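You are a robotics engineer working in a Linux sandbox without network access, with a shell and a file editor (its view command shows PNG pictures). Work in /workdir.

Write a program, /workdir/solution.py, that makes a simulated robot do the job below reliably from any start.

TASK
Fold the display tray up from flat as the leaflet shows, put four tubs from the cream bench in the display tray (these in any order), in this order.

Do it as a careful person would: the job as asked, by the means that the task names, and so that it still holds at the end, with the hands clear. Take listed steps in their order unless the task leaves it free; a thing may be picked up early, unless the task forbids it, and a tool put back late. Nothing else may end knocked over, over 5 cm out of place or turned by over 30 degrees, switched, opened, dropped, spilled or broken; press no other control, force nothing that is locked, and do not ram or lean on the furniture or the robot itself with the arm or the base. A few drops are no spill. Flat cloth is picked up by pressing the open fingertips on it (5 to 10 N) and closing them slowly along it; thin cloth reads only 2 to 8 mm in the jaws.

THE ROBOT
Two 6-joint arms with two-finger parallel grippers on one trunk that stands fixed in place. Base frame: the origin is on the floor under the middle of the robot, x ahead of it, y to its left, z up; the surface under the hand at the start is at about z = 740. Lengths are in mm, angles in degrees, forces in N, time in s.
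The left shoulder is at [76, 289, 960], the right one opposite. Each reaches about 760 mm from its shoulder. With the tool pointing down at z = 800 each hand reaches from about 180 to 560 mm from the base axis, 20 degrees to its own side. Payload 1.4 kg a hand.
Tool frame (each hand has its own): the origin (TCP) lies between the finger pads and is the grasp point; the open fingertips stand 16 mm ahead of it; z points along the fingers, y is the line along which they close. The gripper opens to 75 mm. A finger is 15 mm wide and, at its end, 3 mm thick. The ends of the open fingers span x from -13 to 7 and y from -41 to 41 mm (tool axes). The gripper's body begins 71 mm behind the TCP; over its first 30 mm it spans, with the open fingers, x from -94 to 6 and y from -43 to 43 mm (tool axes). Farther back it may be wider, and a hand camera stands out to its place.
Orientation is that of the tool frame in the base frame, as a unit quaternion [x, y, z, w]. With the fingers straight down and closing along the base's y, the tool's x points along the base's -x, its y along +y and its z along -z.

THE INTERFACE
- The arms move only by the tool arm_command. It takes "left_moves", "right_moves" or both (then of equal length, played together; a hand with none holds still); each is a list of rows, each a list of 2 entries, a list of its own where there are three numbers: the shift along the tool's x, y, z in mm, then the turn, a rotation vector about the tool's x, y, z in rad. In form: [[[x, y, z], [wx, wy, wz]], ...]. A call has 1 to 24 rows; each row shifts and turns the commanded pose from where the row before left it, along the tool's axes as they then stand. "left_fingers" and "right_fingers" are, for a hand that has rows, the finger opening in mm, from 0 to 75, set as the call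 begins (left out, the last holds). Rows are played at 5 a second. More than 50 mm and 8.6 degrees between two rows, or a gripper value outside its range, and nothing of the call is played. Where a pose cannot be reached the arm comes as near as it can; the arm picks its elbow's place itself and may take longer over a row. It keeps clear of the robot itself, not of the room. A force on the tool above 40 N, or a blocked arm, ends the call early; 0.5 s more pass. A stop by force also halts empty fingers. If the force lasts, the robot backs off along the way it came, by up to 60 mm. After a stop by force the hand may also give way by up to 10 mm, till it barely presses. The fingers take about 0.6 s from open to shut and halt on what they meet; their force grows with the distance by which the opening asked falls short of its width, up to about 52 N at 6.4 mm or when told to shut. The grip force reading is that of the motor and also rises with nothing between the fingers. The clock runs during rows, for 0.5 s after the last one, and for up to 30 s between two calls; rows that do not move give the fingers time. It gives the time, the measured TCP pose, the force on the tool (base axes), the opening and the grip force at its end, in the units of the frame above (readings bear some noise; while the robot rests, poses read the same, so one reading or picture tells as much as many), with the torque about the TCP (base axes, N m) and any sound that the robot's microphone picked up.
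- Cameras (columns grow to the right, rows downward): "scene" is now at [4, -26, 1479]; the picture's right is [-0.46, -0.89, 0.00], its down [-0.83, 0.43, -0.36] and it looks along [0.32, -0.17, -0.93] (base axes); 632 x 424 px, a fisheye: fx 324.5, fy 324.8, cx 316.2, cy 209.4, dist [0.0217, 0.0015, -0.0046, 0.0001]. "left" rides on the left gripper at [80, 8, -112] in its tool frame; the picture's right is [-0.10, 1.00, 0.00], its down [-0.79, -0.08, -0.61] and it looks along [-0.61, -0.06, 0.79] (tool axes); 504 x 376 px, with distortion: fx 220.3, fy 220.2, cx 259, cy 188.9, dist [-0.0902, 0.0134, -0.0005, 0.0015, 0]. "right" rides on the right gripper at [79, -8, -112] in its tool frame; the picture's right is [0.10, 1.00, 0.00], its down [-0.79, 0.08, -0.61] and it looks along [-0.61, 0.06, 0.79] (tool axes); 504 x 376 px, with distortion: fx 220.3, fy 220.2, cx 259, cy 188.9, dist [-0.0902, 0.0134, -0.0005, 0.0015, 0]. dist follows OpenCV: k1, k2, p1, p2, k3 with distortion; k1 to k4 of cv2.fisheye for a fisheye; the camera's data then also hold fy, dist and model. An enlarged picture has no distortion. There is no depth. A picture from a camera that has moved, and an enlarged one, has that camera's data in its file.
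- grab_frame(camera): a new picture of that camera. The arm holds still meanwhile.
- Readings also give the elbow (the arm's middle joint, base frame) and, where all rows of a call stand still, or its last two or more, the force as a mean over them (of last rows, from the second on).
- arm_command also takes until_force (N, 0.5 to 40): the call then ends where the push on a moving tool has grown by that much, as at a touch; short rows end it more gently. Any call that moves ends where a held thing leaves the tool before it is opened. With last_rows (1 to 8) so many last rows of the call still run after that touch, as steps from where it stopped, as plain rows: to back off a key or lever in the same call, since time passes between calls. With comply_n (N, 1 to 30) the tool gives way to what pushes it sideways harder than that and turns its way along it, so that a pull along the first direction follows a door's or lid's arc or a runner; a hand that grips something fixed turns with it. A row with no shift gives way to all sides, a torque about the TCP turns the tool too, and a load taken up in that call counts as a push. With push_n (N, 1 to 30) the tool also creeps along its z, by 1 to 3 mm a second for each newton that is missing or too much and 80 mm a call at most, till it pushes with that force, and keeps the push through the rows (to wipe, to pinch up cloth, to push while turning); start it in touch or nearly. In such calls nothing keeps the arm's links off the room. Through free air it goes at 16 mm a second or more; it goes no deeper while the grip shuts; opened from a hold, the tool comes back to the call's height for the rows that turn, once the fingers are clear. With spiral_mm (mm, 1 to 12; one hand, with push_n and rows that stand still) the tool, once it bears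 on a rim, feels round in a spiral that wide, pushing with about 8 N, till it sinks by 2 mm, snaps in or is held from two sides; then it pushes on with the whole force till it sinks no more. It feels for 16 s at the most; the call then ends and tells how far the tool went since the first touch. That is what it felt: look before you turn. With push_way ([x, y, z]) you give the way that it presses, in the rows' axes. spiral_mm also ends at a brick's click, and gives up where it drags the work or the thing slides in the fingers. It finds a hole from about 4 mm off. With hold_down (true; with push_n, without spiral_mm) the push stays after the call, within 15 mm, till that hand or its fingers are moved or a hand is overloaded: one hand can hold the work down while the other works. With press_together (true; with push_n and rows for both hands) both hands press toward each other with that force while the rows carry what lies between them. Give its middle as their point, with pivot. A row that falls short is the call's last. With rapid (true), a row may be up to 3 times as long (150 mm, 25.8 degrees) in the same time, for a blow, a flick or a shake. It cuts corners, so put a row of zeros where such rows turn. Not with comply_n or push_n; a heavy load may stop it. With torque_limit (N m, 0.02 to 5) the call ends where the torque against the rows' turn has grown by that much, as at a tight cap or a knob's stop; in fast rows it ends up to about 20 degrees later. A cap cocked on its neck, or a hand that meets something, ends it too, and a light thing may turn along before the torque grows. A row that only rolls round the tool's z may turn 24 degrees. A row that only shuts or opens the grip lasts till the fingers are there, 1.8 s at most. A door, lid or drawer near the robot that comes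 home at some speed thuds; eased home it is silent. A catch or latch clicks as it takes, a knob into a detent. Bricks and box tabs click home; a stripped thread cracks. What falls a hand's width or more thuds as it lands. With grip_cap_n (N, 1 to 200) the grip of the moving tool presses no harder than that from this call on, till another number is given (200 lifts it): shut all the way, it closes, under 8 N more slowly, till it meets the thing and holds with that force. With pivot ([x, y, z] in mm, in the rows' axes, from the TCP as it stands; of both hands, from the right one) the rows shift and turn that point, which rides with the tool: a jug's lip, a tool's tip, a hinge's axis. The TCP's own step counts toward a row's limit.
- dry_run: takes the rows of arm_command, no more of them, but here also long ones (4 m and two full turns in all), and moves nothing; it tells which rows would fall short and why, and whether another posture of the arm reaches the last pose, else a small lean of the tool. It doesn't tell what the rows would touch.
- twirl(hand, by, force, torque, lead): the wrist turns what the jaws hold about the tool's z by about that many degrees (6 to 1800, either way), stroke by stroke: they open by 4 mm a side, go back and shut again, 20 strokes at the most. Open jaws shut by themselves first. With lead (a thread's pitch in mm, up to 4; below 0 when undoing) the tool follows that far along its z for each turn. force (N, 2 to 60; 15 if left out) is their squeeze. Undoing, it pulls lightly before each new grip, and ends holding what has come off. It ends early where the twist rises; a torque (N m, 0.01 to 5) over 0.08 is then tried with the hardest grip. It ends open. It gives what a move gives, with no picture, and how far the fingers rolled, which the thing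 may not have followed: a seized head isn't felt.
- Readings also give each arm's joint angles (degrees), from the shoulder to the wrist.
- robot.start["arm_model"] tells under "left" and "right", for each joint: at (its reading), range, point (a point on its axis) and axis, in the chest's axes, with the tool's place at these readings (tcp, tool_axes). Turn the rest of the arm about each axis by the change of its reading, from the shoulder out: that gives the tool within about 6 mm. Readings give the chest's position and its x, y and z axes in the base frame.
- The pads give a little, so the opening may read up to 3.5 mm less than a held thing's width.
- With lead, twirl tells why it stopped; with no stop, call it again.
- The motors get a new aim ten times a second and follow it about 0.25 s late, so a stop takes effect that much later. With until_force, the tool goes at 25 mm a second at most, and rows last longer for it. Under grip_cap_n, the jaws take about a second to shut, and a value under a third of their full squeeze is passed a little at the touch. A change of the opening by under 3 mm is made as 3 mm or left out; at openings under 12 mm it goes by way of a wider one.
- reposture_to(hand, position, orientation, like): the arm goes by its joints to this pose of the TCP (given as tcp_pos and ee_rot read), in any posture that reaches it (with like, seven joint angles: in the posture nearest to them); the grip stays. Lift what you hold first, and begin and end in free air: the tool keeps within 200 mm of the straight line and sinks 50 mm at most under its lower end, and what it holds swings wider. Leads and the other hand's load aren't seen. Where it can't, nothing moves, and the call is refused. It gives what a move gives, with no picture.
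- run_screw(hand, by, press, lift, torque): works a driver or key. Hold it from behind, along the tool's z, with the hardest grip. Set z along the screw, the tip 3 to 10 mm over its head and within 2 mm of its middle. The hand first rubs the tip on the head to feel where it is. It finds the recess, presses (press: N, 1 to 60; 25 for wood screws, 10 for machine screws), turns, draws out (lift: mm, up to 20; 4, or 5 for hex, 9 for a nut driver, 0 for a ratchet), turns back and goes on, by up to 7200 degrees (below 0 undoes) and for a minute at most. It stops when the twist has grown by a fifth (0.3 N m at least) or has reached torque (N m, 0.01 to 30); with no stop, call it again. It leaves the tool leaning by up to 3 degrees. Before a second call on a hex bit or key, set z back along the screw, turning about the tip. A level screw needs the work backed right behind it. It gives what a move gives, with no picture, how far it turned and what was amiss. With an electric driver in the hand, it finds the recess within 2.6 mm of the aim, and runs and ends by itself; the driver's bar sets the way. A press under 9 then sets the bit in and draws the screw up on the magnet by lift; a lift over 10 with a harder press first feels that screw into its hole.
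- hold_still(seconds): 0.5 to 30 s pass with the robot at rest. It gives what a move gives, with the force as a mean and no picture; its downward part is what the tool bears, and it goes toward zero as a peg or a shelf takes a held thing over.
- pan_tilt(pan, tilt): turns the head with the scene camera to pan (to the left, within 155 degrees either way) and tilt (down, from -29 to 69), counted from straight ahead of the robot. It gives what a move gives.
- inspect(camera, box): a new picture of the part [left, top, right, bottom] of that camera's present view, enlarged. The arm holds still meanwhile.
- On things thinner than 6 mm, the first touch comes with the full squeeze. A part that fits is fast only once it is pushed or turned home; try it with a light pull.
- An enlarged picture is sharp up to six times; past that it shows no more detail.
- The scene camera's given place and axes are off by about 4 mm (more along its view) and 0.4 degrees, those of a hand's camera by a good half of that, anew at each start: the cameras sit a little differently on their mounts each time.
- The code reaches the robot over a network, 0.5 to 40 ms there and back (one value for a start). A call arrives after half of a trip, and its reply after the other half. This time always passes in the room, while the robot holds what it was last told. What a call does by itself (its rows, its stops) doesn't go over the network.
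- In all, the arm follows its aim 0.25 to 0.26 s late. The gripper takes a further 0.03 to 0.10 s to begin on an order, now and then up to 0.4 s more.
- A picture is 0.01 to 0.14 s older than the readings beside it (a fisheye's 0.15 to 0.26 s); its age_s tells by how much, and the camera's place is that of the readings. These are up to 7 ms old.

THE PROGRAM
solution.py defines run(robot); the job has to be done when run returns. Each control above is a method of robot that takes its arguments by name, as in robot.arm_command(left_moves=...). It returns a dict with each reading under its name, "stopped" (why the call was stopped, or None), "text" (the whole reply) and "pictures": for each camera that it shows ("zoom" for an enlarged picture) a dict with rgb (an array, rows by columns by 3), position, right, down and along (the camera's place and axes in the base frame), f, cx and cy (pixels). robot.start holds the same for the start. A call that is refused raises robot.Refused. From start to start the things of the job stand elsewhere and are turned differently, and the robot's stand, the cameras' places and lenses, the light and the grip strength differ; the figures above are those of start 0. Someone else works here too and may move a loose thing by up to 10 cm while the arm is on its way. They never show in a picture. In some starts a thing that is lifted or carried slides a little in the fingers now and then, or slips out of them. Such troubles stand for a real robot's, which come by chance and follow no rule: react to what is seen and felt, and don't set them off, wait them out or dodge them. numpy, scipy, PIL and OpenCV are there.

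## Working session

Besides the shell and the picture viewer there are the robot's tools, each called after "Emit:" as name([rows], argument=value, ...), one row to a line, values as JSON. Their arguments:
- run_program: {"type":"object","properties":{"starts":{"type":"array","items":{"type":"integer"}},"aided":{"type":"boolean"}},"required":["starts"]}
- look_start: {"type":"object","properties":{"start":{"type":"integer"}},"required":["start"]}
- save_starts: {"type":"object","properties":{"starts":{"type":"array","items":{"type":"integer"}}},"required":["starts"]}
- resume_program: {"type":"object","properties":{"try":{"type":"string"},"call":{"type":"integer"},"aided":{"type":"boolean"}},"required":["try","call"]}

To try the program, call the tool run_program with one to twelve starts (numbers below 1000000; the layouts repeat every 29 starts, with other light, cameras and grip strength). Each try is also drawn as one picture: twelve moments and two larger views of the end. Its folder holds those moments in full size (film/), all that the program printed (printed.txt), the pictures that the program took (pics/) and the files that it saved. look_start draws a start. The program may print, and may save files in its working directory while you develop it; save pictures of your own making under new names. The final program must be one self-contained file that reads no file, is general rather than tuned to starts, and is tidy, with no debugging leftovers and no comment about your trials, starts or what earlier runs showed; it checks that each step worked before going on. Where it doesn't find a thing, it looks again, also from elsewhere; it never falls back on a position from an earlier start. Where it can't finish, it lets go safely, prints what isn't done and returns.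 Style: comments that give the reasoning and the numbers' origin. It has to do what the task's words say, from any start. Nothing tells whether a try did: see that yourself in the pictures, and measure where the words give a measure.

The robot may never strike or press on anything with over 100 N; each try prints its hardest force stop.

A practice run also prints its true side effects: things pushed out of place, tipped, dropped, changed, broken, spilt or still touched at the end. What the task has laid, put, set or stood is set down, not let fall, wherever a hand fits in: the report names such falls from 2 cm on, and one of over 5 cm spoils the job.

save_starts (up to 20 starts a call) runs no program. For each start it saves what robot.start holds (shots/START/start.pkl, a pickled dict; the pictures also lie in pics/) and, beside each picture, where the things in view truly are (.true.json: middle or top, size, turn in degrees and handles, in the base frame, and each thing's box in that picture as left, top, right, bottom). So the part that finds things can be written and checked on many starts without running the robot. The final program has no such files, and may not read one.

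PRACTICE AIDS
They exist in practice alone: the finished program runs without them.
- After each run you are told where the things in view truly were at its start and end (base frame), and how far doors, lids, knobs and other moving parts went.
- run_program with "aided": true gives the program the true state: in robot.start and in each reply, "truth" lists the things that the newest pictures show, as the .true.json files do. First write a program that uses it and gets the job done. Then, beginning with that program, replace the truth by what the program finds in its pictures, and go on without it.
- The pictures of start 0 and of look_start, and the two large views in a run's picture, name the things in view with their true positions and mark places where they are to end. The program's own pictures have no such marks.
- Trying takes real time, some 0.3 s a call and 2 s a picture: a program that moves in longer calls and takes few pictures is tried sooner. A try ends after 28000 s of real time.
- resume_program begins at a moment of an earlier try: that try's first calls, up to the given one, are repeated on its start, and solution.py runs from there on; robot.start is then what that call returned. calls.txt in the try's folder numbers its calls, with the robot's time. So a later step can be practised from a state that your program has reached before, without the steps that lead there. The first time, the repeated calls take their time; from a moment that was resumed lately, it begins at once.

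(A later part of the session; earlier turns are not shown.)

Emit:
run_program(starts=[60005,60006,60007,60008,60009,60010,60011,60012,60013,60014,60015,60016], aided=true)

```text
start 60005: the program ran to its end; ended at 799 s after 482 calls; force stops 0; side effects: none; picture: runs/109_start60005/film.png
truly, at the start (base frame, mm): display tray middle [524.0, -1.0, 741.0], turned 63.0 degrees; tub middle [351.0, -205.0, 780.0], turned -122.0 degrees; display tray inside top [520.0, 1.0, 743.0], turned 63.0 degrees; tub middle [575.0, -259.0, 780.0], turned -98.0 degrees; tub middle [582.0, 268.0, 780.0], turned -64.0 degrees; tub middle [389.0, 256.0, 780.0], turned -117.0 degrees; display tray left inner wall middle [447.0, -149.0, 741.0], turned to 0.0 degrees (shut 90.0, open 0.0); display tray left back ear middle [375.0, -61.0, 741.0], turned to 0.0 degrees (shut 90.0, open 0.0); display tray left wall top middle [460.0, -125.0, 741.0], turned to 0.0 degrees (shut 90.0, open 0.0); display tray left outer wall middle [472.0, -101.0, 741.0], turned to 0.0 degrees (shut 90.0, open 0.0); display tray left front ear middle [561.0, -156.0, 741.0], turned to 0.0 degrees (shut 90.0, open 0.0); display tray back wall middle [430.0, 48.0, 741.0], turned to 0.0 degrees (shut 90.0, open 0.0); display tray right back ear middle [487.0, 155.0, 741.0], turned to 0.0 degrees (shut 90.0, open 0.0); display tray front wall middle [618.0, -49.0, 741.0], turned to 0.0 degrees (shut 90.0, open 0.0); display tray right outer wall middle [575.0, 99.0, 741.0], turned to 0.0 degrees (shut 90.0, open 0.0); display tray right wall top middle [588.0, 124.0, 741.0], turned to 0.0 degrees (shut 90.0, open 0.0)
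truly, at the end (base frame, mm): display tray middle [447.0, -12.0, 741.0], turned 91.0 degrees; tub middle [484.0, -47.0, 783.0], turned -168.0 degrees; display tray inside top [443.0, -12.0, 743.0], turned 91.0 degrees; tub middle [413.0, -50.0, 783.0], turned -165.0 degrees; tub middle [479.0, 26.0, 783.0], turned -96.0 degrees; tub middle [409.0, 26.0, 783.0], turned -119.0 degrees; display tray left back ear middle [403.0, -98.0, 765.0], turned to 89.7 degrees (shut 90.0, open 0.0); display tray right back ear middle [401.0, 73.0, 765.0], turned to 89.7 degrees (shut 90.0, open 0.0); display tray right wall top middle [446.0, 73.0, 789.0], turned to 94.1 degrees (shut 90.0, open 0.0); display tray left wall top middle [448.0, -97.0, 789.0], turned to 90.9 degrees (shut 90.0, open 0.0)
truly, parts that move: display tray left inner wall turns from 90 (shut) to 0 (open) degrees: 0 at the start, 0 to 111.1 on the way, 88.2 at the end; display tray left back ear turns from 90 (shut) to 0 (open) degrees: 0 at the start, -78.5 to 162 on the way, 89.7 at the end; display tray left wall top turns from 90 (shut) to 0 (open) degrees: 0 at the start, 0 to 99.3 on the way, 90.9 at the end; display tray left outer wall turns from 90 (shut) to 0 (open) degrees: 0 at the start, -0.1 to 92.2 on the way, 89.4 at the end; display tray left front ear turns from 90 (shut) to 0 (open) degrees: 0 at the start, -78.2 to 158.7 on the way, 89.6 at the end; display tray back wall turns from 90 (shut) to 0 (open) degrees: 0 at the start, -0.1 to 161.1 on the way, 89.3 at the end; display tray right back ear turns from 90 (shut) to 0 (open) degrees: 0 at the start, -77.5 to 167.5 on the way, 89.7 at the end; display tray front wall turns from 90 (shut) to 0 (open) degrees: 0 at the start,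 -0.1 to 161 on the way, 89.3 at the end
stand_in_tray was interrupted: test drop
stand_in_tray was interrupted: test drop
Done: the tray is folded and locked, and the four tubs stand in it.

start 60006: the program ran to its end; ended at 720 s after 455 calls; force stops 0; side effects: crisp tub2 was dropped, not set down; tub was let fall 9 cm into its place; picture: runs/109_start60006/film.png
truly, at the start (base frame, mm): display tray middle [507.0, -121.0, 741.0], turned 35.0 degrees; tub middle [538.0, 133.0, 780.0], turned -118.0 degrees; display tray inside top [504.0, -118.0, 743.0], turned 35.0 degrees; tub middle [652.0, 157.0, 780.0], turned -66.0 degrees; tub middle [528.0, -379.0, 780.0], turned -60.0 degrees; tub middle [403.0, -378.0, 780.0], turned -79.0 degrees; display tray left inner wall middle [371.0, -218.0, 741.0], turned to 0.0 degrees (shut 90.0, open 0.0); display tray left wall top middle [393.0, -202.0, 741.0], turned to 0.0 degrees (shut 90.0, open 0.0); display tray left outer wall middle [415.0, -186.0, 741.0], turned to 0.0 degrees (shut 90.0, open 0.0); display tray left back ear middle [347.0, -107.0, 741.0], turned to 0.0 degrees (shut 90.0, open 0.0); display tray left front ear middle [468.0, -277.0, 741.0], turned to 0.0 degrees (shut 90.0, open 0.0); display tray back wall middle [445.0, -35.0, 741.0], turned to 0.0 degrees (shut 90.0, open 0.0); display tray front wall middle [568.0, -207.0, 741.0], turned to 0.0 degrees (shut 90.0, open 0.0); display tray right outer wall middle [598.0, -56.0, 741.0], turned to 0.0 degrees (shut 90.0, open 0.0); display tray right back ear middle [545.0, 34.0, 741.0], turned to 0.0 degrees (shut 90.0, open 0.0); display tray right wall top middle [621.0, -40.0, 741.0], turned to 0.0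 degrees (shut 90.0, open 0.0)
truly, at the end (base frame, mm): display tray middle [443.0, -11.0, 741.0], turned 92.0 degrees; tub middle [479.0, -48.0, 783.0], turned 91.0 degrees; display tray inside top [439.0, -11.0, 743.0], turned 92.0 degrees; tub middle [403.0, 26.0, 783.0], turned -98.0 degrees; tub middle [471.0, 34.0, 783.0], turned -84.0 degrees; tub middle [393.0, -45.0, 783.0], turned -109.0 degrees; display tray left back ear middle [400.0, -97.0, 765.0], turned to 89.7 degrees (shut 90.0, open 0.0); display tray left wall top middle [445.0, -96.0, 790.0], turned to 89.9 degrees (shut 90.0, open 0.0); display tray left outer wall middle [445.0, -100.0, 766.0], turned to 89.4 degrees (shut 90.0, open 0.0); display tray right back ear middle [395.0, 73.0, 765.0], turned to 89.7 degrees (shut 90.0, open 0.0); display tray left inner wall middle [445.0, -92.0, 766.0], turned to 89.2 degrees (shut 90.0, open 0.0)
truly, parts that move: display tray left inner wall turns from 90 (shut) to 0 (open) degrees: 0 at the start, 0 to 112.4 on the way, 89.2 at the end; display tray left wall top turns from 90 (shut) to 0 (open) degrees: 0 at the start, 0 to 99.2 on the way, 89.9 at the end; display tray left outer wall turns from 90 (shut) to 0 (open) degrees: 0 at the start, 0 to 92 on the way, 89.4 at the end; display tray left back ear turns from 90 (shut) to 0 (open) degrees: 0 at the start, -78 to 159.2 on the way, 89.7 at the end; display tray left front ear turns from 90 (shut) to 0 (open) degrees: 0 at the start, -78.3 to 161.9 on the way, 89.6 at the end; display tray back wall turns from 90 (shut) to 0 (open) degrees: 0 at the start, -0.1 to 161 on the way, 89.4 at the end; display tray front wall turns from 90 (shut) to 0 (open) degrees: 0 at the start, -0.1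 to 161 on the way, 89.3 at the end; display tray right outer wall turns from 90 (shut) to 0 (open) degrees: 0 at the start, 0 to 90.5 on the way, 89.4 at the end
fold_end was interrupted: the edge of the card does not come up
stand_in_tray was interrupted: test drop
Done: the tray is folded and locked, and the four tubs stand in it.

start 60007: the program ran to its end; ended at 735 s after 468 calls; force stops 0; side effects: none; picture: runs/109_start60007/film.png
truly, at the start (base frame, mm): display tray middle [471.0, 30.0, 741.0], turned 46.0 degrees; tub middle [341.0, 298.0, 780.0], turned -59.0 degrees; display tray inside top [468.0, 32.0, 743.0], turned 46.0 degrees; tub middle [386.0, 432.0, 780.0], turned -119.0 degrees; tub middle [509.0, -194.0, 780.0], turned -106.0 degrees; tub middle [378.0, -226.0, 780.0], turned -89.0 degrees; display tray back wall middle [395.0, 103.0, 741.0], turned to 0.0 degrees (shut 90.0, open 0.0); display tray right back ear middle [481.0, 190.0, 741.0], turned to 0.0 degrees (shut 90.0, open 0.0); display tray left inner wall middle [355.0, -90.0, 741.0], turned to 0.0 degrees (shut 90.0, open 0.0); display tray left back ear middle [312.0, 15.0, 741.0], turned to 0.0 degrees (shut 90.0, open 0.0); display tray left wall top middle [374.0, -71.0, 741.0], turned to 0.0 degrees (shut 90.0, open 0.0); display tray left outer wall middle [393.0, -51.0, 741.0], turned to 0.0 degrees (shut 90.0, open 0.0); display tray left front ear middle [461.0, -130.0, 741.0], turned to 0.0 degrees (shut 90.0, open 0.0); display tray right outer wall middle [550.0, 110.0, 741.0], turned to 0.0 degrees (shut 90.0, open 0.0); display tray right wall top middle [569.0, 130.0, 741.0], turned to 0.0 degrees (shut 90.0, open 0.0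); display tray right inner wall middle [588.0, 149.0, 741.0], turned to 0.0 degrees (shut 90.0, open 0.0)
truly, at the end (base frame, mm): display tray middle [455.0, -12.0, 741.0], turned 92.0 degrees; tub middle [485.0, -50.0, 783.0], turned -116.0 degrees; display tray inside top [451.0, -12.0, 743.0], turned 92.0 degrees; tub middle [417.0, -50.0, 783.0], turned -16.0 degrees; tub middle [413.0, 24.0, 783.0], turned 24.0 degrees; tub middle [482.0, 27.0, 783.0], turned -115.0 degrees; display tray left back ear middle [412.0, -98.0, 765.0], turned to 89.7 degrees (shut 90.0, open 0.0); display tray left wall top middle [458.0, -97.0, 790.0], turned to 90.0 degrees (shut 90.0, open 0.0); display tray right back ear middle [408.0, 72.0, 765.0], turned to 89.7 degrees (shut 90.0, open 0.0); display tray left outer wall middle [458.0, -100.0, 766.0], turned to 89.4 degrees (shut 90.0, open 0.0)
truly, parts that move: display tray back wall turns from 90 (shut) to 0 (open) degrees: 0 at the start, -0.1 to 161 on the way, 89.3 at the end; display tray right back ear turns from 90 (shut) to 0 (open) degrees: 0 at the start, -77.1 to 163.4 on the way, 89.7 at the end; display tray left inner wall turns from 90 (shut) to 0 (open) degrees: 0 at the start, 0 to 111.8 on the way, 89.2 at the end; display tray left back ear turns from 90 (shut) to 0 (open) degrees: 0 at the start, -78.2 to 160.9 on the way, 89.7 at the end; display tray left wall top turns from 90 (shut) to 0 (open) degrees: 0 at the start, 0 to 99.8 on the way, 90 at the end; display tray left outer wall turns from 90 (shut) to 0 (open) degrees: 0 at the start, 0 to 92.5 on the way, 89.4 at the end; display tray left front ear turns from 90 (shut) to 0 (open) degrees: 0 at the start, -77.7 to 160.6 on the way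, 89.6 at the end; display tray right outer wall turns from 90 (shut) to 0 (open) degrees: 0 at the start, 0 to 90.6 on the way, 89.4 at the end
stand_in_tray was interrupted: test drop
stand_in_tray was interrupted: test drop
Done: the tray is folded and locked, and the four tubs stand in it.

start 60008: the program ran to its end; ended at 789 s after 487 calls; force stops 0; side effects: none; picture: runs/109_start60008/film.png
truly, at the start (base frame, mm): display tray middle [474.0, -37.0, 741.0], turned -108.0 degrees; tub middle [435.0, 224.0, 780.0], turned -76.0 degrees; display tray inside top [478.0, -38.0, 743.0], turned -108.0 degrees; tub middle [410.0, -429.0, 780.0], turned -62.0 degrees; tub middle [539.0, 232.0, 780.0], turned -116.0 degrees; tub middle [403.0, -329.0, 780.0], turned -96.0 degrees; display tray right front ear middle [337.0, -120.0, 741.0], turned to 0.0 degrees (shut 90.0, open 0.0); display tray right inner wall middle [422.0, -195.0, 741.0], turned to 0.0 degrees (shut 90.0, open 0.0); display tray right wall top middle [431.0, -170.0, 741.0], turned to 0.0 degrees (shut 90.0, open 0.0); display tray right outer wall middle [439.0, -144.0, 741.0], turned to 0.0 degrees (shut 90.0, open 0.0); display tray front wall middle [374.0, -4.0, 741.0], turned to 0.0 degrees (shut 90.0, open 0.0); display tray right back ear middle [536.0, -185.0, 741.0], turned to 0.0 degrees (shut 90.0, open 0.0); display tray back wall middle [575.0, -70.0, 741.0], turned to 0.0 degrees (shut 90.0, open 0.0); display tray left front ear middle [413.0, 111.0, 741.0], turned to 0.0 degrees (shut 90.0, open 0.0); display tray left outer wall middle [510.0, 70.0, 741.0], turned to 0.0 degrees (shut 90.0, open 0.0)
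truly, at the end (base frame, mm): display tray middle [442.0, -7.0, 741.0], turned -89.0 degrees; tub middle [404.0, 29.0, 783.0], turned -71.0 degrees; display tray inside top [446.0, -6.0, 743.0], turned -89.0 degrees; tub middle [473.0, 32.0, 783.0], turned 138.0 degrees; tub middle [475.0, -47.0, 783.0], turned -61.0 degrees; tub middle [406.0, -42.0, 783.0], turned -169.0 degrees; display tray right front ear middle [398.0, -93.0, 765.0], turned to 89.6 degrees (shut 90.0, open 0.0); display tray right wall top middle [444.0, -92.0, 790.0], turned to 89.5 degrees (shut 90.0, open 0.0); display tray left front ear middle [395.0, 78.0, 765.0], turned to 89.7 degrees (shut 90.0, open 0.0)
truly, parts that move: display tray right front ear turns from 90 (shut) to 0 (open) degrees: 0 at the start, -77.8 to 159.2 on the way, 89.6 at the end; display tray right inner wall turns from 90 (shut) to 0 (open) degrees: 0 at the start, 0 to 111.1 on the way, 89.7 at the end; display tray right wall top turns from 90 (shut) to 0 (open) degrees: 0 at the start, 0 to 99.8 on the way, 89.5 at the end; display tray right outer wall turns from 90 (shut) to 0 (open) degrees: 0 at the start, 0 to 92.9 on the way, 89.4 at the end; display tray front wall turns from 90 (shut) to 0 (open) degrees: 0 at the start, -0.1 to 161 on the way, 89.3 at the end; display tray right back ear turns from 90 (shut) to 0 (open) degrees: 0 at the start, -76.5 to 159.2 on the way, 89.6 at the end; display tray back wall turns from 90 (shut) to 0 (open) degrees: 0 at the start, -0.1 to 160.7 on the way, 89.3 at the end; display tray left front ear turns from 90 (shut) to 0 (open) degrees: 0 at the start, -77.8 to 161.1 on the way, 89.7 at the end
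stand_in_tray was interrupted: test drop
stand_in_tray was interrupted: test drop
Done: the tray is folded and locked, and the four tubs stand in it.

start 60009: the program ran to its end; ended at 812 s after 511 calls; force stops 0; side effects: none; picture: runs/109_start60009/film.png
truly, at the start (base frame, mm): display tray middle [368.0, -29.0, 741.0], turned -99.0 degrees; tub middle [289.0, -279.0, 780.0], turned -121.0 degrees; display tray inside top [371.0, -30.0, 743.0], turned -99.0 degrees; tub middle [495.0, -346.0, 780.0], turned -50.0 degrees; tub middle [410.0, 278.0, 780.0], turned -86.0 degrees; tub middle [298.0, 280.0, 780.0], turned -54.0 degrees; display tray left front ear middle [283.0, 107.0, 741.0], turned to 0.0 degrees (shut 90.0, open 0.0); display tray left wall top middle [389.0, 109.0, 741.0], turned to 0.0 degrees (shut 90.0, open 0.0); display tray left outer wall middle [385.0, 82.0, 741.0], turned to 0.0 degrees (shut 90.0, open 0.0); display tray left inner wall middle [393.0, 136.0, 741.0], turned to 0.0 degrees (shut 90.0, open 0.0); display tray front wall middle [263.0, -13.0, 741.0], turned to 0.0 degrees (shut 90.0, open 0.0); display tray right wall top middle [346.0, -167.0, 741.0], turned to 0.0 degrees (shut 90.0, open 0.0); display tray right outer wall middle [350.0, -140.0, 741.0], turned to 0.0 degrees (shut 90.0, open 0.0); display tray right inner wall middle [342.0, -194.0, 741.0], turned to 0.0 degrees (shut 90.0, open 0.0); display tray right front ear middle [246.0, -133.0, 741.0], turned to 0.0 degrees (shut 90.0, open 0.0); display tray left back ear middle [489.0, 75.0, 741.0], turned to 0.0 degrees (shut 90.0, open 0.0)
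truly, at the end (base frame, mm): display tray middle [443.0, 76.0, 741.0], turned 89.0 degrees; tub middle [403.0, 103.0, 783.0], turned -107.0 degrees; display tray inside top [439.0, 76.0, 743.0], turned 89.0 degrees; tub middle [478.0, 109.0, 783.0], turned -65.0 degrees; tub middle [408.0, 35.0, 783.0], turned -167.0 degrees; tub middle [475.0, 35.0, 783.0], turned -5.0 degrees; display tray right back ear middle [400.0, 162.0, 765.0], turned to 89.7 degrees (shut 90.0, open 0.0); display tray right wall top middle [445.0, 161.0, 789.0], turned to 94.5 degrees (shut 90.0, open 0.0); display tray right outer wall middle [445.0, 164.0, 766.0], turned to 89.4 degrees (shut 90.0, open 0.0); display tray right inner wall middle [445.0, 157.0, 765.0], turned to 84.6 degrees (shut 90.0, open 0.0); display tray back wall middle [361.0, 77.0, 766.0], turned to 89.4 degrees (shut 90.0, open 0.0)
truly, parts that move: display tray left front ear turns from 90 (shut) to 0 (open) degrees: 0 at the start, -78.8 to 161.3 on the way, 89.7 at the end; display tray left wall top turns from 90 (shut) to 0 (open) degrees: 0 at the start, -0.9 to 99.3 on the way, 93 at the end; display tray left outer wall turns from 90 (shut) to 0 (open) degrees: 0 at the start, -1.4 to 91 on the way, 89.4 at the end; display tray left inner wall turns from 90 (shut) to 0 (open) degrees: 0 at the start, -1.4 to 110.8 on the way, 86.1 at the end; display tray front wall turns from 90 (shut) to 0 (open) degrees: 0 at the start, -0.1 to 161.2 on the way, 89.4 at the end; display tray right wall top turns from 90 (shut) to 0 (open) degrees: 0 at the start, 0 to 99.9 on the way, 94.5 at the end; display tray right outer wall turns from 90 (shut) to 0 (open) degrees: 0 at the start, 0 to 90.5 on the way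, 89.4 at the end; display tray right inner wall turns from 90 (shut) to 0 (open) degrees: 0 at the start, 0 to 109.9 on the way, 84.6 at the end
stand_in_tray was interrupted: test drop
stand_in_tray was interrupted: test drop
Done: the tray is folded and locked, and the four tubs stand in it.

start 60010: the program ran to its end; ended at 837 s after 511 calls; force stops 1, the hardest at 40 N; side effects: crisp tub1 was dropped, not set down; crisp tub3 was dropped, not set down; tub was let fall 5 cm into its place; tub was let fall 9 cm into its place; picture: runs/109_start60010/film.png
truly, at the start (base frame, mm): display tray middle [449.0, -39.0, 741.0], turned -108.0 degrees; tub middle [424.0, 205.0, 780.0], turned -73.0 degrees; display tray inside top [453.0, -40.0, 743.0], turned -108.0 degrees; tub middle [560.0, 220.0, 780.0], turned -105.0 degrees; tub middle [570.0, -284.0, 780.0], turned -108.0 degrees; tub middle [447.0, -298.0, 780.0], turned -99.0 degrees; display tray right front ear middle [312.0, -121.0, 741.0], turned to 0.0 degrees (shut 90.0, open 0.0); display tray right wall top middle [405.0, -171.0, 741.0], turned to 0.0 degrees (shut 90.0, open 0.0); display tray right outer wall middle [413.0, -145.0, 741.0], turned to 0.0 degrees (shut 90.0, open 0.0); display tray right inner wall middle [396.0, -197.0, 741.0], turned to 0.0 degrees (shut 90.0, open 0.0); display tray front wall middle [349.0, -5.0, 741.0], turned to 0.0 degrees (shut 90.0, open 0.0); display tray right back ear middle [510.0, -187.0, 741.0], turned to 0.0 degrees (shut 90.0, open 0.0); display tray left front ear middle [388.0, 110.0, 741.0], turned to 0.0 degrees (shut 90.0, open 0.0); display tray back wall middle [549.0, -72.0, 741.0], turned to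 -0.0 degrees (shut 90.0, open 0.0); display tray left outer wall middle [484.0, 68.0, 741.0], turned to 0.0 degrees (shut 90.0, open 0.0); display tray left wall top middle [493.0, 94.0, 741.0], turned to 0.0 degrees (shut 90.0, open 0.0)
truly, at the end (base frame, mm): display tray middle [433.0, 16.0, 741.0], turned -88.0 degrees; tub middle [393.0, 46.0, 783.0], turned 53.0 degrees; display tray inside top [437.0, 16.0, 743.0], turned -88.0 degrees; tub middle [396.0, -24.0, 783.0], turned -90.0 degrees; tub middle [469.0, -19.0, 783.0], turned -78.0 degrees; tub middle [467.0, 51.0, 783.0], turned -158.0 degrees; display tray left front ear middle [384.0, 99.0, 765.0], turned to 89.7 degrees (shut 90.0, open 0.0); display tray left wall top middle [429.0, 101.0, 789.0], turned to 93.3 degrees (shut 90.0, open 0.0); display tray right front ear middle [391.0, -71.0, 765.0], turned to 89.7 degrees (shut 90.0, open 0.0); display tray left outer wall middle [429.0, 104.0, 766.0], turned to 89.4 degrees (shut 90.0, open 0.0); display tray left inner wall middle [430.0, 97.0, 766.0], turned to 85.9 degrees (shut 90.0, open 0.0); display tray right wall top middle [436.0, -69.0, 790.0], turned to 89.7 degrees (shut 90.0, open 0.0)
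truly, parts that move: display tray right front ear turns from 90 (shut) to 0 (open) degrees: 0 at the start, -78.9 to 158.4 on the way, 89.7 at the end; display tray right wall top turns from 90 (shut) to 0 (open) degrees: 0 at the start, 0 to 99.7 on the way, 89.7 at the end; display tray right outer wall turns from 90 (shut) to 0 (open) degrees: 0 at the start, 0 to 92.6 on the way, 89.4 at the end; display tray right inner wall turns from 90 (shut) to 0 (open) degrees: 0 at the start, 0 to 111.3 on the way, 89.4 at the end; display tray front wall turns from 90 (shut) to 0 (open) degrees: 0 at the start, -0.1 to 161.2 on the way, 89.3 at the end; display tray right back ear turns from 90 (shut) to 0 (open) degrees: 0 at the start, -77.7 to 159.6 on the way, 89.6 at the end; display tray left front ear turns from 90 (shut) to 0 (open) degrees: 0 at the start, -77.1 to 162.2 on the way, 89.7 at the end; display tray back wall turns from 90 (shut) to 0 (open) degrees: -0 at the start, -0.1 to 160.9 on the way, 89.3 at the end
fold_end was interrupted: stopped in row 5 (right hand): the force on the tool passed its limit at 40 N (the readings are from after the stop); the commanded pose is now the measured one
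stand_in_tray was interrupted: test drop
stand_in_tray was interrupted: test drop
Done: the tray is folded and locked, and the four tubs stand in it.

start 60011: the program ran to its end; ended at 1253 s after 782 calls; force stops 0; side effects: crisp tub2 was dropped, not set down; crisp tub0 was dropped, not set down; tub was let fall 8 cm into its place; tub was let fall 12 cm into its place; picture: runs/109_start60011/film.png
truly, at the start (base frame, mm): display tray middle [474.0, -71.0, 741.0], turned -91.0 degrees; tub middle [500.0, -453.0, 780.0], turned -55.0 degrees; display tray inside top [478.0, -71.0, 743.0], turned -91.0 degrees; tub middle [509.0, 251.0, 780.0], turned -120.0 degrees; tub middle [405.0, 200.0, 780.0], turned -88.0 degrees; tub middle [389.0, -304.0, 780.0], turned -128.0 degrees; display tray left front ear middle [372.0, 53.0, 741.0], turned to 0.0 degrees (shut 90.0, open 0.0); display tray left inner wall middle [478.0, 96.0, 741.0], turned to 0.0 degrees (shut 90.0, open 0.0); display tray left wall top middle [477.0, 69.0, 741.0], turned to 0.0 degrees (shut 90.0, open 0.0); display tray left outer wall middle [476.0, 41.0, 741.0], turned to 0.0 degrees (shut 90.0, open 0.0); display tray front wall middle [368.0, -69.0, 741.0], turned to 0.0 degrees (shut 90.0, open 0.0); display tray right front ear middle [367.0, -190.0, 741.0], turned to 0.0 degrees (shut 90.0, open 0.0); display tray right inner wall middle [470.0, -238.0, 741.0], turned to 0.0 degrees (shut 90.0, open 0.0); display tray right wall top middle [471.0, -211.0, 741.0], turned to 0.0 degrees (shut 90.0, open 0.0); display tray right outer wall middle [472.0, -184.0, 741.0], turned to 0.0 degrees (shut 90.0, open 0.0); display tray left back ear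 middle [581.0, 48.0, 741.0], turned to 0.0 degrees (shut 90.0, open 0.0)
truly, at the end (base frame, mm): display tray middle [448.0, -9.0, 741.0], turned -91.0 degrees; tub middle [411.0, 30.0, 783.0], turned 150.0 degrees; display tray inside top [452.0, -9.0, 743.0], turned -91.0 degrees; tub middle [438.0, -42.0, 783.0], turned 176.0 degrees; tub middle [481.0, 29.0, 783.0], turned -148.0 degrees; tub middle [486.0, -50.0, 783.0], turned 45.0 degrees; display tray left front ear middle [404.0, 77.0, 765.0], turned to 89.7 degrees (shut 90.0, open 0.0); display tray right front ear middle [402.0, -93.0, 765.0], turned to 89.7 degrees (shut 90.0, open 0.0); display tray left wall top middle [449.0, 77.0, 789.0], turned to 92.2 degrees (shut 90.0, open 0.0)
truly, parts that move: display tray left front ear turns from 90 (shut) to 0 (open) degrees: 0 at the start, -76.2 to 162 on the way, 89.7 at the end; display tray left inner wall turns from 90 (shut) to 0 (open) degrees: 0 at the start, -0.4 to 110.5 on the way, 87 at the end; display tray left wall top turns from 90 (shut) to 0 (open) degrees: 0 at the start, -0.8 to 100 on the way, 92.2 at the end; display tray left outer wall turns from 90 (shut) to 0 (open) degrees: 0 at the start, 0 to 90.5 on the way, 89.4 at the end; display tray front wall turns from 90 (shut) to 0 (open) degrees: 0 at the start, -0.1 to 161 on the way, 89.3 at the end; display tray right front ear turns from 90 (shut) to 0 (open) degrees: 0 at the start, -77.8 to 160.5 on the way, 89.7 at the end; display tray right inner wall turns from 90 (shut) to 0 (open) degrees: 0 at the start, 0 to 110 on the way, 87.7 at the end; display tray right wall top turns from 90 (shut) to 0 (open) degrees: 0 at the start, -0.2 to 99.8 on the way, 91.5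 at the end
stand_in_tray was interrupted: test drop
stand_in_tray was interrupted: test drop
stand_in_tray was interrupted: no free place is seen for a tub
stand_in_tray was interrupted: no free place is seen for a tub
stand_in_tray was interrupted: no free place is seen for a tub
stand_in_tray was interrupted: no free place is seen for a tub
stand_in_tray was interrupted: no free place is seen for a tub
stand_in_tray was interrupted: no free place is seen for a tub
stand_in_tray was interrupted: no free place is seen for a tub
stand_in_tray was interrupted: no free place is seen for a tub
stand_in_tray was interrupted: no free place is seen for a tub
stand_in_tray was interrupted: no free place is seen for a tub
stand_in_tray was interrupted: no free place is seen for a tub
Stopped, because stand_in_tray did not succeed. Not done: 2 of the tubs.

start 60012: the program ran to its end; ended at 609 s after 392 calls; force stops 0; side effects: none; picture: runs/109_start60012/film.png
truly, at the start (base frame, mm): display tray middle [484.0, 18.0, 741.0], turned 117.0 degrees; tub middle [261.0, -139.0, 780.0], turned -84.0 degrees; display tray inside top [480.0, 16.0, 743.0], turned 117.0 degrees; tub middle [302.0, 222.0, 780.0], turned -64.0 degrees; tub middle [351.0, -181.0, 780.0], turned -115.0 degrees; tub middle [445.0, 367.0, 780.0], turned -82.0 degrees; display tray back wall middle [390.0, -30.0, 741.0], turned to 0.0 degrees (shut 90.0, open 0.0); display tray left back ear middle [447.0, -138.0, 741.0], turned to 0.0 degrees (shut 90.0, open 0.0); display tray right back ear middle [335.0, 78.0, 741.0], turned to 0.0 degrees (shut 90.0, open 0.0); display tray right inner wall middle [407.0, 166.0, 741.0], turned to 0.0 degrees (shut 90.0,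 open 0.0); display tray right wall top middle [419.0, 143.0, 741.0], turned to 0.0 degrees (shut 90.0, open 0.0); display tray right outer wall middle [432.0, 118.0, 741.0], turned to 0.0 degrees (shut 90.0, open 0.0); display tray left outer wall middle [535.0, -82.0, 741.0], turned to 0.0 degrees (shut 90.0, open 0.0); display tray left wall top middle [548.0, -106.0, 741.0], turned to 0.0 degrees (shut 90.0, open 0.0); display tray left inner wall middle [560.0, -130.0, 741.0], turned to 0.0 degrees (shut 90.0, open 0.0); display tray right front ear middle [521.0, 174.0, 741.0], turned to 0.0 degrees (shut 90.0, open 0.0)
truly, at the end (base frame, mm): display tray middle [431.0, 7.0, 741.0], turned -88.0 degrees; tub middle [463.0, -30.0, 783.0], turned -132.0 degrees; display tray inside top [435.0, 7.0, 743.0], turned -88.0 degrees; tub middle [394.0, -29.0, 783.0], turned -42.0 degrees; tub middle [396.0, 43.0, 783.0], turned -55.0 degrees; tub middle [466.0, 46.0, 783.0], turned 175.0 degrees; display tray left front ear middle [383.0, 91.0, 765.0], turned to 89.7 degrees (shut 90.0, open 0.0); display tray right front ear middle [389.0, -79.0, 765.0], turned to 89.7 degrees (shut 90.0, open 0.0); display tray left wall top middle [428.0, 93.0, 789.0], turned to 91.7 degrees (shut 90.0, open 0.0); display tray right wall top middle [434.0, -78.0, 789.0], turned to 91.2 degrees (shut 90.0, open 0.0); display tray left outer wall middle [428.0, 96.0, 766.0], turned to 89.4 degrees (shut 90.0, open 0.0)
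truly, parts that move: display tray back wall turns from 90 (shut) to 0 (open) degrees: 0 at the start, -0.1 to 161.2 on the way, 89.3 at the end; display tray left back ear turns from 90 (shut) to 0 (open) degrees: 0 at the start, -78.8 to 169.3 on the way, 89.7 at the end; display tray right back ear turns from 90 (shut) to 0 (open) degrees: 0 at the start, -78.8 to 160.6 on the way, 89.6 at the end; display tray right inner wall turns from 90 (shut) to 0 (open) degrees: 0 at the start, 0 to 112.1 on the way, 87.9 at the end; display tray right wall top turns from 90 (shut) to 0 (open) degrees: 0 at the start, 0 to 99.3 on the way, 91.2 at the end; display tray right outer wall turns from 90 (shut) to 0 (open) degrees: 0 at the start, -0.1 to 92.3 on the way, 89.4 at the end; display tray left outer wall turns from 90 (shut) to 0 (open) degrees: 0 at the start, 0 to 90.5 on the way, 89.4 at the end; display tray left wall top turns from 90 (shut) to 0 (open) degrees: 0 at the start, 0 to 99.9 on the way, 91.7 at the end
stand_in_tray was interrupted: test drop
Done: the tray is folded and locked, and the four tubs stand in it.

start 60013: the program ran to its end; ended at 743 s after 462 calls; force stops 0; side effects: none; picture: runs/109_start60013/film.png
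truly, at the start (base frame, mm): display tray middle [518.0, 43.0, 741.0], turned 71.0 degrees; tub middle [495.0, -245.0, 780.0], turned -111.0 degrees; display tray inside top [514.0, 44.0, 743.0], turned 71.0 degrees; tub middle [591.0, -223.0, 780.0], turned -115.0 degrees; tub middle [418.0, 356.0, 780.0], turned -115.0 degrees; tub middle [535.0, 342.0, 780.0], turned -84.0 degrees; display tray left inner wall middle [465.0, -115.0, 741.0], turned to 0.0 degrees (shut 90.0, open 0.0); display tray right back ear middle [458.0, 191.0, 741.0], turned to 0.0 degrees (shut 90.0, open 0.0); display tray left wall top middle [473.0, -90.0, 741.0], turned to 0.0 degrees (shut 90.0, open 0.0)
truly, at the end (base frame, mm): display tray middle [482.0, -4.0, 741.0], turned 92.0 degrees; tub middle [514.0, -42.0, 783.0], turned -40.0 degrees; display tray inside top [478.0, -4.0, 743.0], turned 92.0 degrees; tub middle [444.0, -43.0, 783.0], turned 14.0 degrees; tub middle [509.0, 39.0, 783.0], turned -111.0 degrees; tub middle [443.0, 34.0, 783.0], turned -120.0 degrees; display tray left back ear middle [440.0, -90.0, 765.0], turned to 89.7 degrees (shut 90.0, open 0.0)
truly, parts that move: display tray left inner wall turns from 90 (shut) to 0 (open) degrees: 0 at the start, 0 to 111.5 on the way, 88.5 at the end; display tray right back ear turns from 90 (shut) to 0 (open) degrees: 0 at the start, -78 to 162.6 on the way, 89.7 at the end; display tray left wall top turns from 90 (shut) to 0 (open) degrees: 0 at the start, 0 to 99.1 on the way, 90.7 at the end; display tray left outer wall turns from 90 (shut) to 0 (open) degrees: 0 at the start, -0.1 to 91.8 on the way, 89.4 at the end; display tray left back ear turns from 90 (shut) to 0 (open) degrees: 0 at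 the start, -78 to 159.4 on the way, 89.7 at the end; display tray back wall turns from 90 (shut) to 0 (open) degrees: 0 at the start, -0.1 to 161 on the way, 89.4 at the end; display tray left front ear turns from 90 (shut) to 0 (open) degrees: 0 at the start, -76.8 to 160 on the way, 89.7 at the end; display tray front wall turns from 90 (shut) to 0 (open) degrees: 0 at the start, -0.1 to 160.7 on the way, 89.4 at the end
stand_in_tray was interrupted: test drop
stand_in_tray was interrupted: test drop
Done: the tray is folded and locked, and the four tubs stand in it.

start 60014: the program ran to its end; ended at 1244 s after 741 calls; force stops 0; side effects: none; picture: runs/109_start60014/film.png
truly, at the start (base frame, mm): display tray middle [453.0, 43.0, 741.0], turned 87.0 degrees; tub middle [577.0, 321.0, 780.0], turned -74.0 degrees; display tray inside top [449.0, 43.0, 743.0], turned 87.0 degrees; tub middle [313.0, -179.0, 780.0], turned -107.0 degrees; tub middle [364.0, -347.0, 780.0], turned -69.0 degrees; tub middle [377.0, 340.0, 780.0], turned -93.0 degrees; display tray left back ear middle [342.0, -73.0, 741.0], turned to 0.0 degrees (shut 90.0, open 0.0); display tray right back ear middle [355.0, 170.0, 741.0], turned to 0.0 degrees (shut 90.0, open 0.0); display tray right outer wall middle [458.0, 156.0, 741.0], turned to 0.0 degrees (shut 90.0, open 0.0); display tray right wall top middle [460.0, 183.0, 741.0], turned to 0.0 degrees (shut 90.0, open 0.0); display tray right inner wall middle [461.0, 210.0, 741.0], turned to 0.0 degrees (shut 90.0, open 0.0); display tray left wall top middle [445.0, -96.0, 741.0], turned to 0.0 degrees (shut 90.0, open 0.0); display tray left outer wall middle [447.0, -69.0, 741.0], turned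 to 0.0 degrees (shut 90.0, open 0.0); display tray left inner wall middle [444.0, -123.0, 741.0], turned to 0.0 degrees (shut 90.0, open 0.0); display tray back wall middle [347.0, 49.0, 741.0], turned to 0.0 degrees (shut 90.0, open 0.0); display tray right front ear middle [563.0, 159.0, 741.0], turned to 0.0 degrees (shut 90.0, open 0.0)
truly, at the end (base frame, mm): display tray middle [444.0, -14.0, 741.0], turned 91.0 degrees; tub middle [477.0, -52.0, 783.0], turned -162.0 degrees; display tray inside top [440.0, -14.0, 743.0], turned 91.0 degrees; tub middle [472.0, 29.0, 783.0], turned -138.0 degrees; tub middle [450.0, 198.0, 764.0], turned 14.0 degrees; tub middle [377.0, 340.0, 780.0], turned -93.0 degrees; display tray left back ear middle [400.0, -100.0, 765.0], turned to 89.7 degrees (shut 90.0, open 0.0); display tray right back ear middle [397.0, 71.0, 765.0], turned to 89.7 degrees (shut 90.0, open 0.0); display tray left wall top middle [445.0, -99.0, 790.0], turned to 90.2 degrees (shut 90.0, open 0.0); display tray right wall top middle [442.0, 72.0, 789.0], turned to 94.9 degrees (shut 90.0, open 0.0); display tray left outer wall middle [445.0, -102.0, 766.0], turned to 89.4 degrees (shut 90.0, open 0.0)
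truly, parts that move: display tray left back ear turns from 90 (shut) to 0 (open) degrees: 0 at the start, -78.1 to 161.7 on the way, 89.7 at the end; display tray right back ear turns from 90 (shut) to 0 (open) degrees: 0 at the start, -78.1 to 165.1 on the way, 89.7 at the end; display tray right outer wall turns from 90 (shut) to 0 (open) degrees: 0 at the start, -0.1 to 90.6 on the way, 89.4 at the end; display tray right wall top turns from 90 (shut) to 0 (open) degrees: 0 at the start, -0.3 to 99.9 on the way, 94.9 at the end; display tray right inner wall turns from 90 (shut) to 0 (open) degrees: 0 at the start, 0 to 108.9 on the way, 84.3 at the end; display tray left wall top turns from 90 (shut) to 0 (open) degrees: 0 at the start, -0.2 to 99.8 on the way, 90.2 at the end; display tray left outer wall turns from 90 (shut) to 0 (open) degrees: 0 at the start, 0 to 92 on the way, 89.4 at the end; display tray left inner wall turns from 90 (shut) to 0 (open) degrees: 0 at the start, 0 to 111 on the way, 88.9 at the end
stand_in_tray was interrupted: test drop
right_tub was interrupted: a pose is out of reach
stand_in_tray was interrupted: test drop
stand_in_tray was interrupted: the tub is not where it was
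stand_in_tray was interrupted: the tub is not where it was
stand_in_tray was interrupted: the tub is not where it was
stand_in_tray was interrupted: the tub is not where it was
stand_in_tray was interrupted: the tub is not where it was
stand_in_tray was interrupted: the tub is not where it was
stand_in_tray was interrupted: the tub is not where it was
stand_in_tray was interrupted: the tub is not where it was
stand_in_tray was interrupted: the tub is not where it was
stand_in_tray was interrupted: the tub is not where it was
stand_in_tray was interrupted: the tub is not where it was
stand_in_tray was interrupted: the tub is not where it was
Stopped, because stand_in_tray did not succeed. Not done: 2 of the tubs.

start 60015: the program ran to its end; ended at 801 s after 497 calls; force stops 0; side effects: none; picture: runs/109_start60015/film.png
truly, at the start (base frame, mm): display tray middle [444.0, 29.0, 741.0], turned 95.0 degrees; tub middle [372.0, 295.0, 780.0], turned -91.0 degrees; display tray inside top [440.0, 28.0, 743.0], turned 95.0 degrees; tub middle [352.0, -309.0, 780.0], turned -106.0 degrees; tub middle [566.0, 321.0, 780.0], turned -130.0 degrees; tub middle [571.0, -208.0, 780.0], turned -108.0 degrees; display tray right back ear middle [330.0, 141.0, 741.0], turned to 0.0 degrees (shut 90.0, open 0.0); display tray right wall top middle [433.0, 168.0, 741.0], turned to 0.0 degrees (shut 90.0, open 0.0); display tray right inner wall middle [430.0, 195.0, 741.0], turned to 0.0 degrees (shut 90.0, open 0.0); display tray right outer wall middle [435.0, 141.0, 741.0], turned to 0.0 degrees (shut 90.0, open 0.0); display tray back wall middle [338.0, 20.0, 741.0], turned to 0.0 degrees (shut 90.0, open 0.0); display tray left back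 ear middle [349.0, -101.0, 741.0], turned to 0.0 degrees (shut 90.0, open 0.0); display tray right front ear middle [538.0, 158.0, 741.0], turned to 0.0 degrees (shut 90.0, open 0.0); display tray left outer wall middle [452.0, -84.0, 741.0], turned to 0.0 degrees (shut 90.0, open 0.0); display tray front wall middle [549.0, 37.0, 741.0], turned to 0.0 degrees (shut 90.0, open 0.0); display tray left wall top middle [455.0, -111.0, 741.0], turned to 0.0 degrees (shut 90.0, open 0.0)
truly, at the end (base frame, mm): display tray middle [441.0, -11.0, 741.0], turned -87.0 degrees; tub middle [472.0, -49.0, 783.0], turned -85.0 degrees; display tray inside top [445.0, -11.0, 743.0], turned -87.0 degrees; tub middle [470.0, 28.0, 783.0], turned -64.0 degrees; tub middle [402.0, 22.0, 783.0], turned 69.0 degrees; tub middle [406.0, -50.0, 783.0], turned -158.0 degrees; display tray right front ear middle [399.0, -98.0, 765.0], turned to 89.7 degrees (shut 90.0, open 0.0); display tray right wall top middle [445.0, -96.0, 790.0], turned to 89.9 degrees (shut 90.0, open 0.0); display tray left front ear middle [392.0, 72.0, 765.0], turned to 89.7 degrees (shut 90.0, open 0.0); display tray right outer wall middle [445.0, -100.0, 766.0], turned to 89.4 degrees (shut 90.0, open 0.0)
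truly, parts that move: display tray right back ear turns from 90 (shut) to 0 (open) degrees: 0 at the start, -78.1 to 160.3 on the way, 89.6 at the end; display tray right wall top turns from 90 (shut) to 0 (open) degrees: 0 at the start, 0 to 99.8 on the way, 89.9 at the end; display tray right inner wall turns from 90 (shut) to 0 (open) degrees: 0 at the start, 0 to 110.4 on the way, 89.3 at the end; display tray right outer wall turns from 90 (shut) to 0 (open) degrees: 0 at the start, 0 to 92.5 on the way, 89.4 at the end; display tray back wall turns from 90 (shut) to 0 (open) degrees: 0 at the start, -0.1 to 161 on the way, 89.4 at the end; display tray left back ear turns from 90 (shut) to 0 (open) degrees: 0 at the start, -78.1 to 167.3 on the way, 89.7 at the end; display tray right front ear turns from 90 (shut) to 0 (open) degrees: 0 at the start, -78.7 to 160.6 on the way, 89.7 at the end; display tray left outer wall turns from 90 (shut) to 0 (open) degrees: 0 at the start, 0 to 90.5 on the way, 89.4 at the end
stand_in_tray was interrupted: test drop
stand_in_tray was interrupted: test drop
Done: the tray is folded and locked, and the four tubs stand in it.

start 60016: the program ran to its end; ended at 861 s after 539 calls; force stops 0; side effects: none; picture: runs/109_start60016/film.png
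truly, at the start (base frame, mm): display tray middle [403.0, -2.0, 741.0], turned 68.0 degrees; tub middle [292.0, 317.0, 780.0], turned -66.0 degrees; display tray inside top [399.0, 0.0, 743.0], turned 68.0 degrees; tub middle [468.0, -287.0, 780.0], turned -93.0 degrees; tub middle [276.0, -301.0, 780.0], turned -72.0 degrees; tub middle [265.0, 232.0, 780.0], turned -94.0 degrees; display tray right back ear middle [352.0, 150.0, 741.0], turned to 0.0 degrees (shut 90.0, open 0.0); display tray left inner wall middle [339.0, -156.0, 741.0], turned to 0.0 degrees (shut 90.0, open 0.0); display tray left wall top middle [349.0, -131.0, 741.0], turned to 0.0 degrees (shut 90.0, open 0.0); display tray back wall middle [305.0, 39.0, 741.0], turned to 0.0 degrees (shut 90.0, open 0.0); display tray left front ear middle [453.0, -154.0, 741.0], turned to 0.0 degrees (shut 90.0, open 0.0); display tray left outer wall middle [360.0, -106.0, 741.0], turned to 0.0 degrees (shut 90.0, open 0.0); display tray right outer wall middle [445.0, 102.0, 741.0], turned to 0.0 degrees (shut 90.0, open 0.0); display tray right wall top middle [456.0, 128.0, 741.0], turned to 0.0 degrees (shut 90.0, open 0.0); display tray right inner wall middle [466.0, 153.0, 741.0], turned to 0.0 degrees (shut 90.0, open 0.0); display tray left back ear middle [260.0, -74.0, 741.0], turned to 0.0 degrees (shut 90.0, open 0.0)
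truly, at the end (base frame, mm): display tray middle [441.0, 86.0, 741.0], turned -94.0 degrees; tub middle [404.0, 125.0, 783.0], turned -124.0 degrees; display tray inside top [445.0, 86.0, 743.0], turned -94.0 degrees; tub middle [471.0, 121.0, 783.0], turned -27.0 degrees; tub middle [466.0, 51.0, 783.0], turned -34.0 degrees; tub middle [398.0, 46.0, 783.0], turned -82.0 degrees; display tray left front ear middle [402.0, 175.0, 765.0], turned to 89.7 degrees (shut 90.0, open 0.0); display tray left wall top middle [448.0, 171.0, 789.0], turned to 91.1 degrees (shut 90.0, open 0.0); display tray left outer wall middle [448.0, 175.0, 766.0], turned to 89.4 degrees (shut 90.0, open 0.0); display tray left inner wall middle [447.0, 167.0, 766.0], turned to 88.1 degrees (shut 90.0, open 0.0); display tray front wall middle [359.0, 92.0, 766.0], turned to 89.4 degrees (shut 90.0, open 0.0)
truly, parts that move: display tray right back ear turns from 90 (shut) to 0 (open) degrees: 0 at the start, -78.7 to 162.5 on the way, 89.6 at the end; display tray left inner wall turns from 90 (shut) to 0 (open) degrees: 0 at the start, 0 to 110.8 on the way, 88.1 at the end; display tray left wall top turns from 90 (shut) to 0 (open) degrees: 0 at the start, 0 to 99.9 on the way, 91.1 at the end; display tray back wall turns from 90 (shut) to 0 (open) degrees: 0 at the start, -0.1 to 161.1 on the way, 89.4 at the end; display tray left front ear turns from 90 (shut) to 0 (open) degrees: 0 at the start, -72.1 to 159.1 on the way, 89.7 at the end; display tray left outer wall turns from 90 (shut) to 0 (open) degrees: 0 at the start, 0 to 90.5 on the way, 89.4 at the end; display tray right outer wall turns from 90 (shut) to 0 (open) degrees: 0 at the start, 0 to 91.2 on the way,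 89.4 at the end; display tray right wall top turns from 90 (shut) to 0 (open) degrees: 0 at the start, -0.9 to 99.2 on the way, 90.5 at the end
stand_in_tray was interrupted: test drop
stand_in_tray was interrupted: test drop
right_tub was interrupted: the fingers have met something on their way down
stand_in_tray was interrupted: the fingers missed the tub
Done: the tray is folded and locked, and the four tubs stand in it.
```

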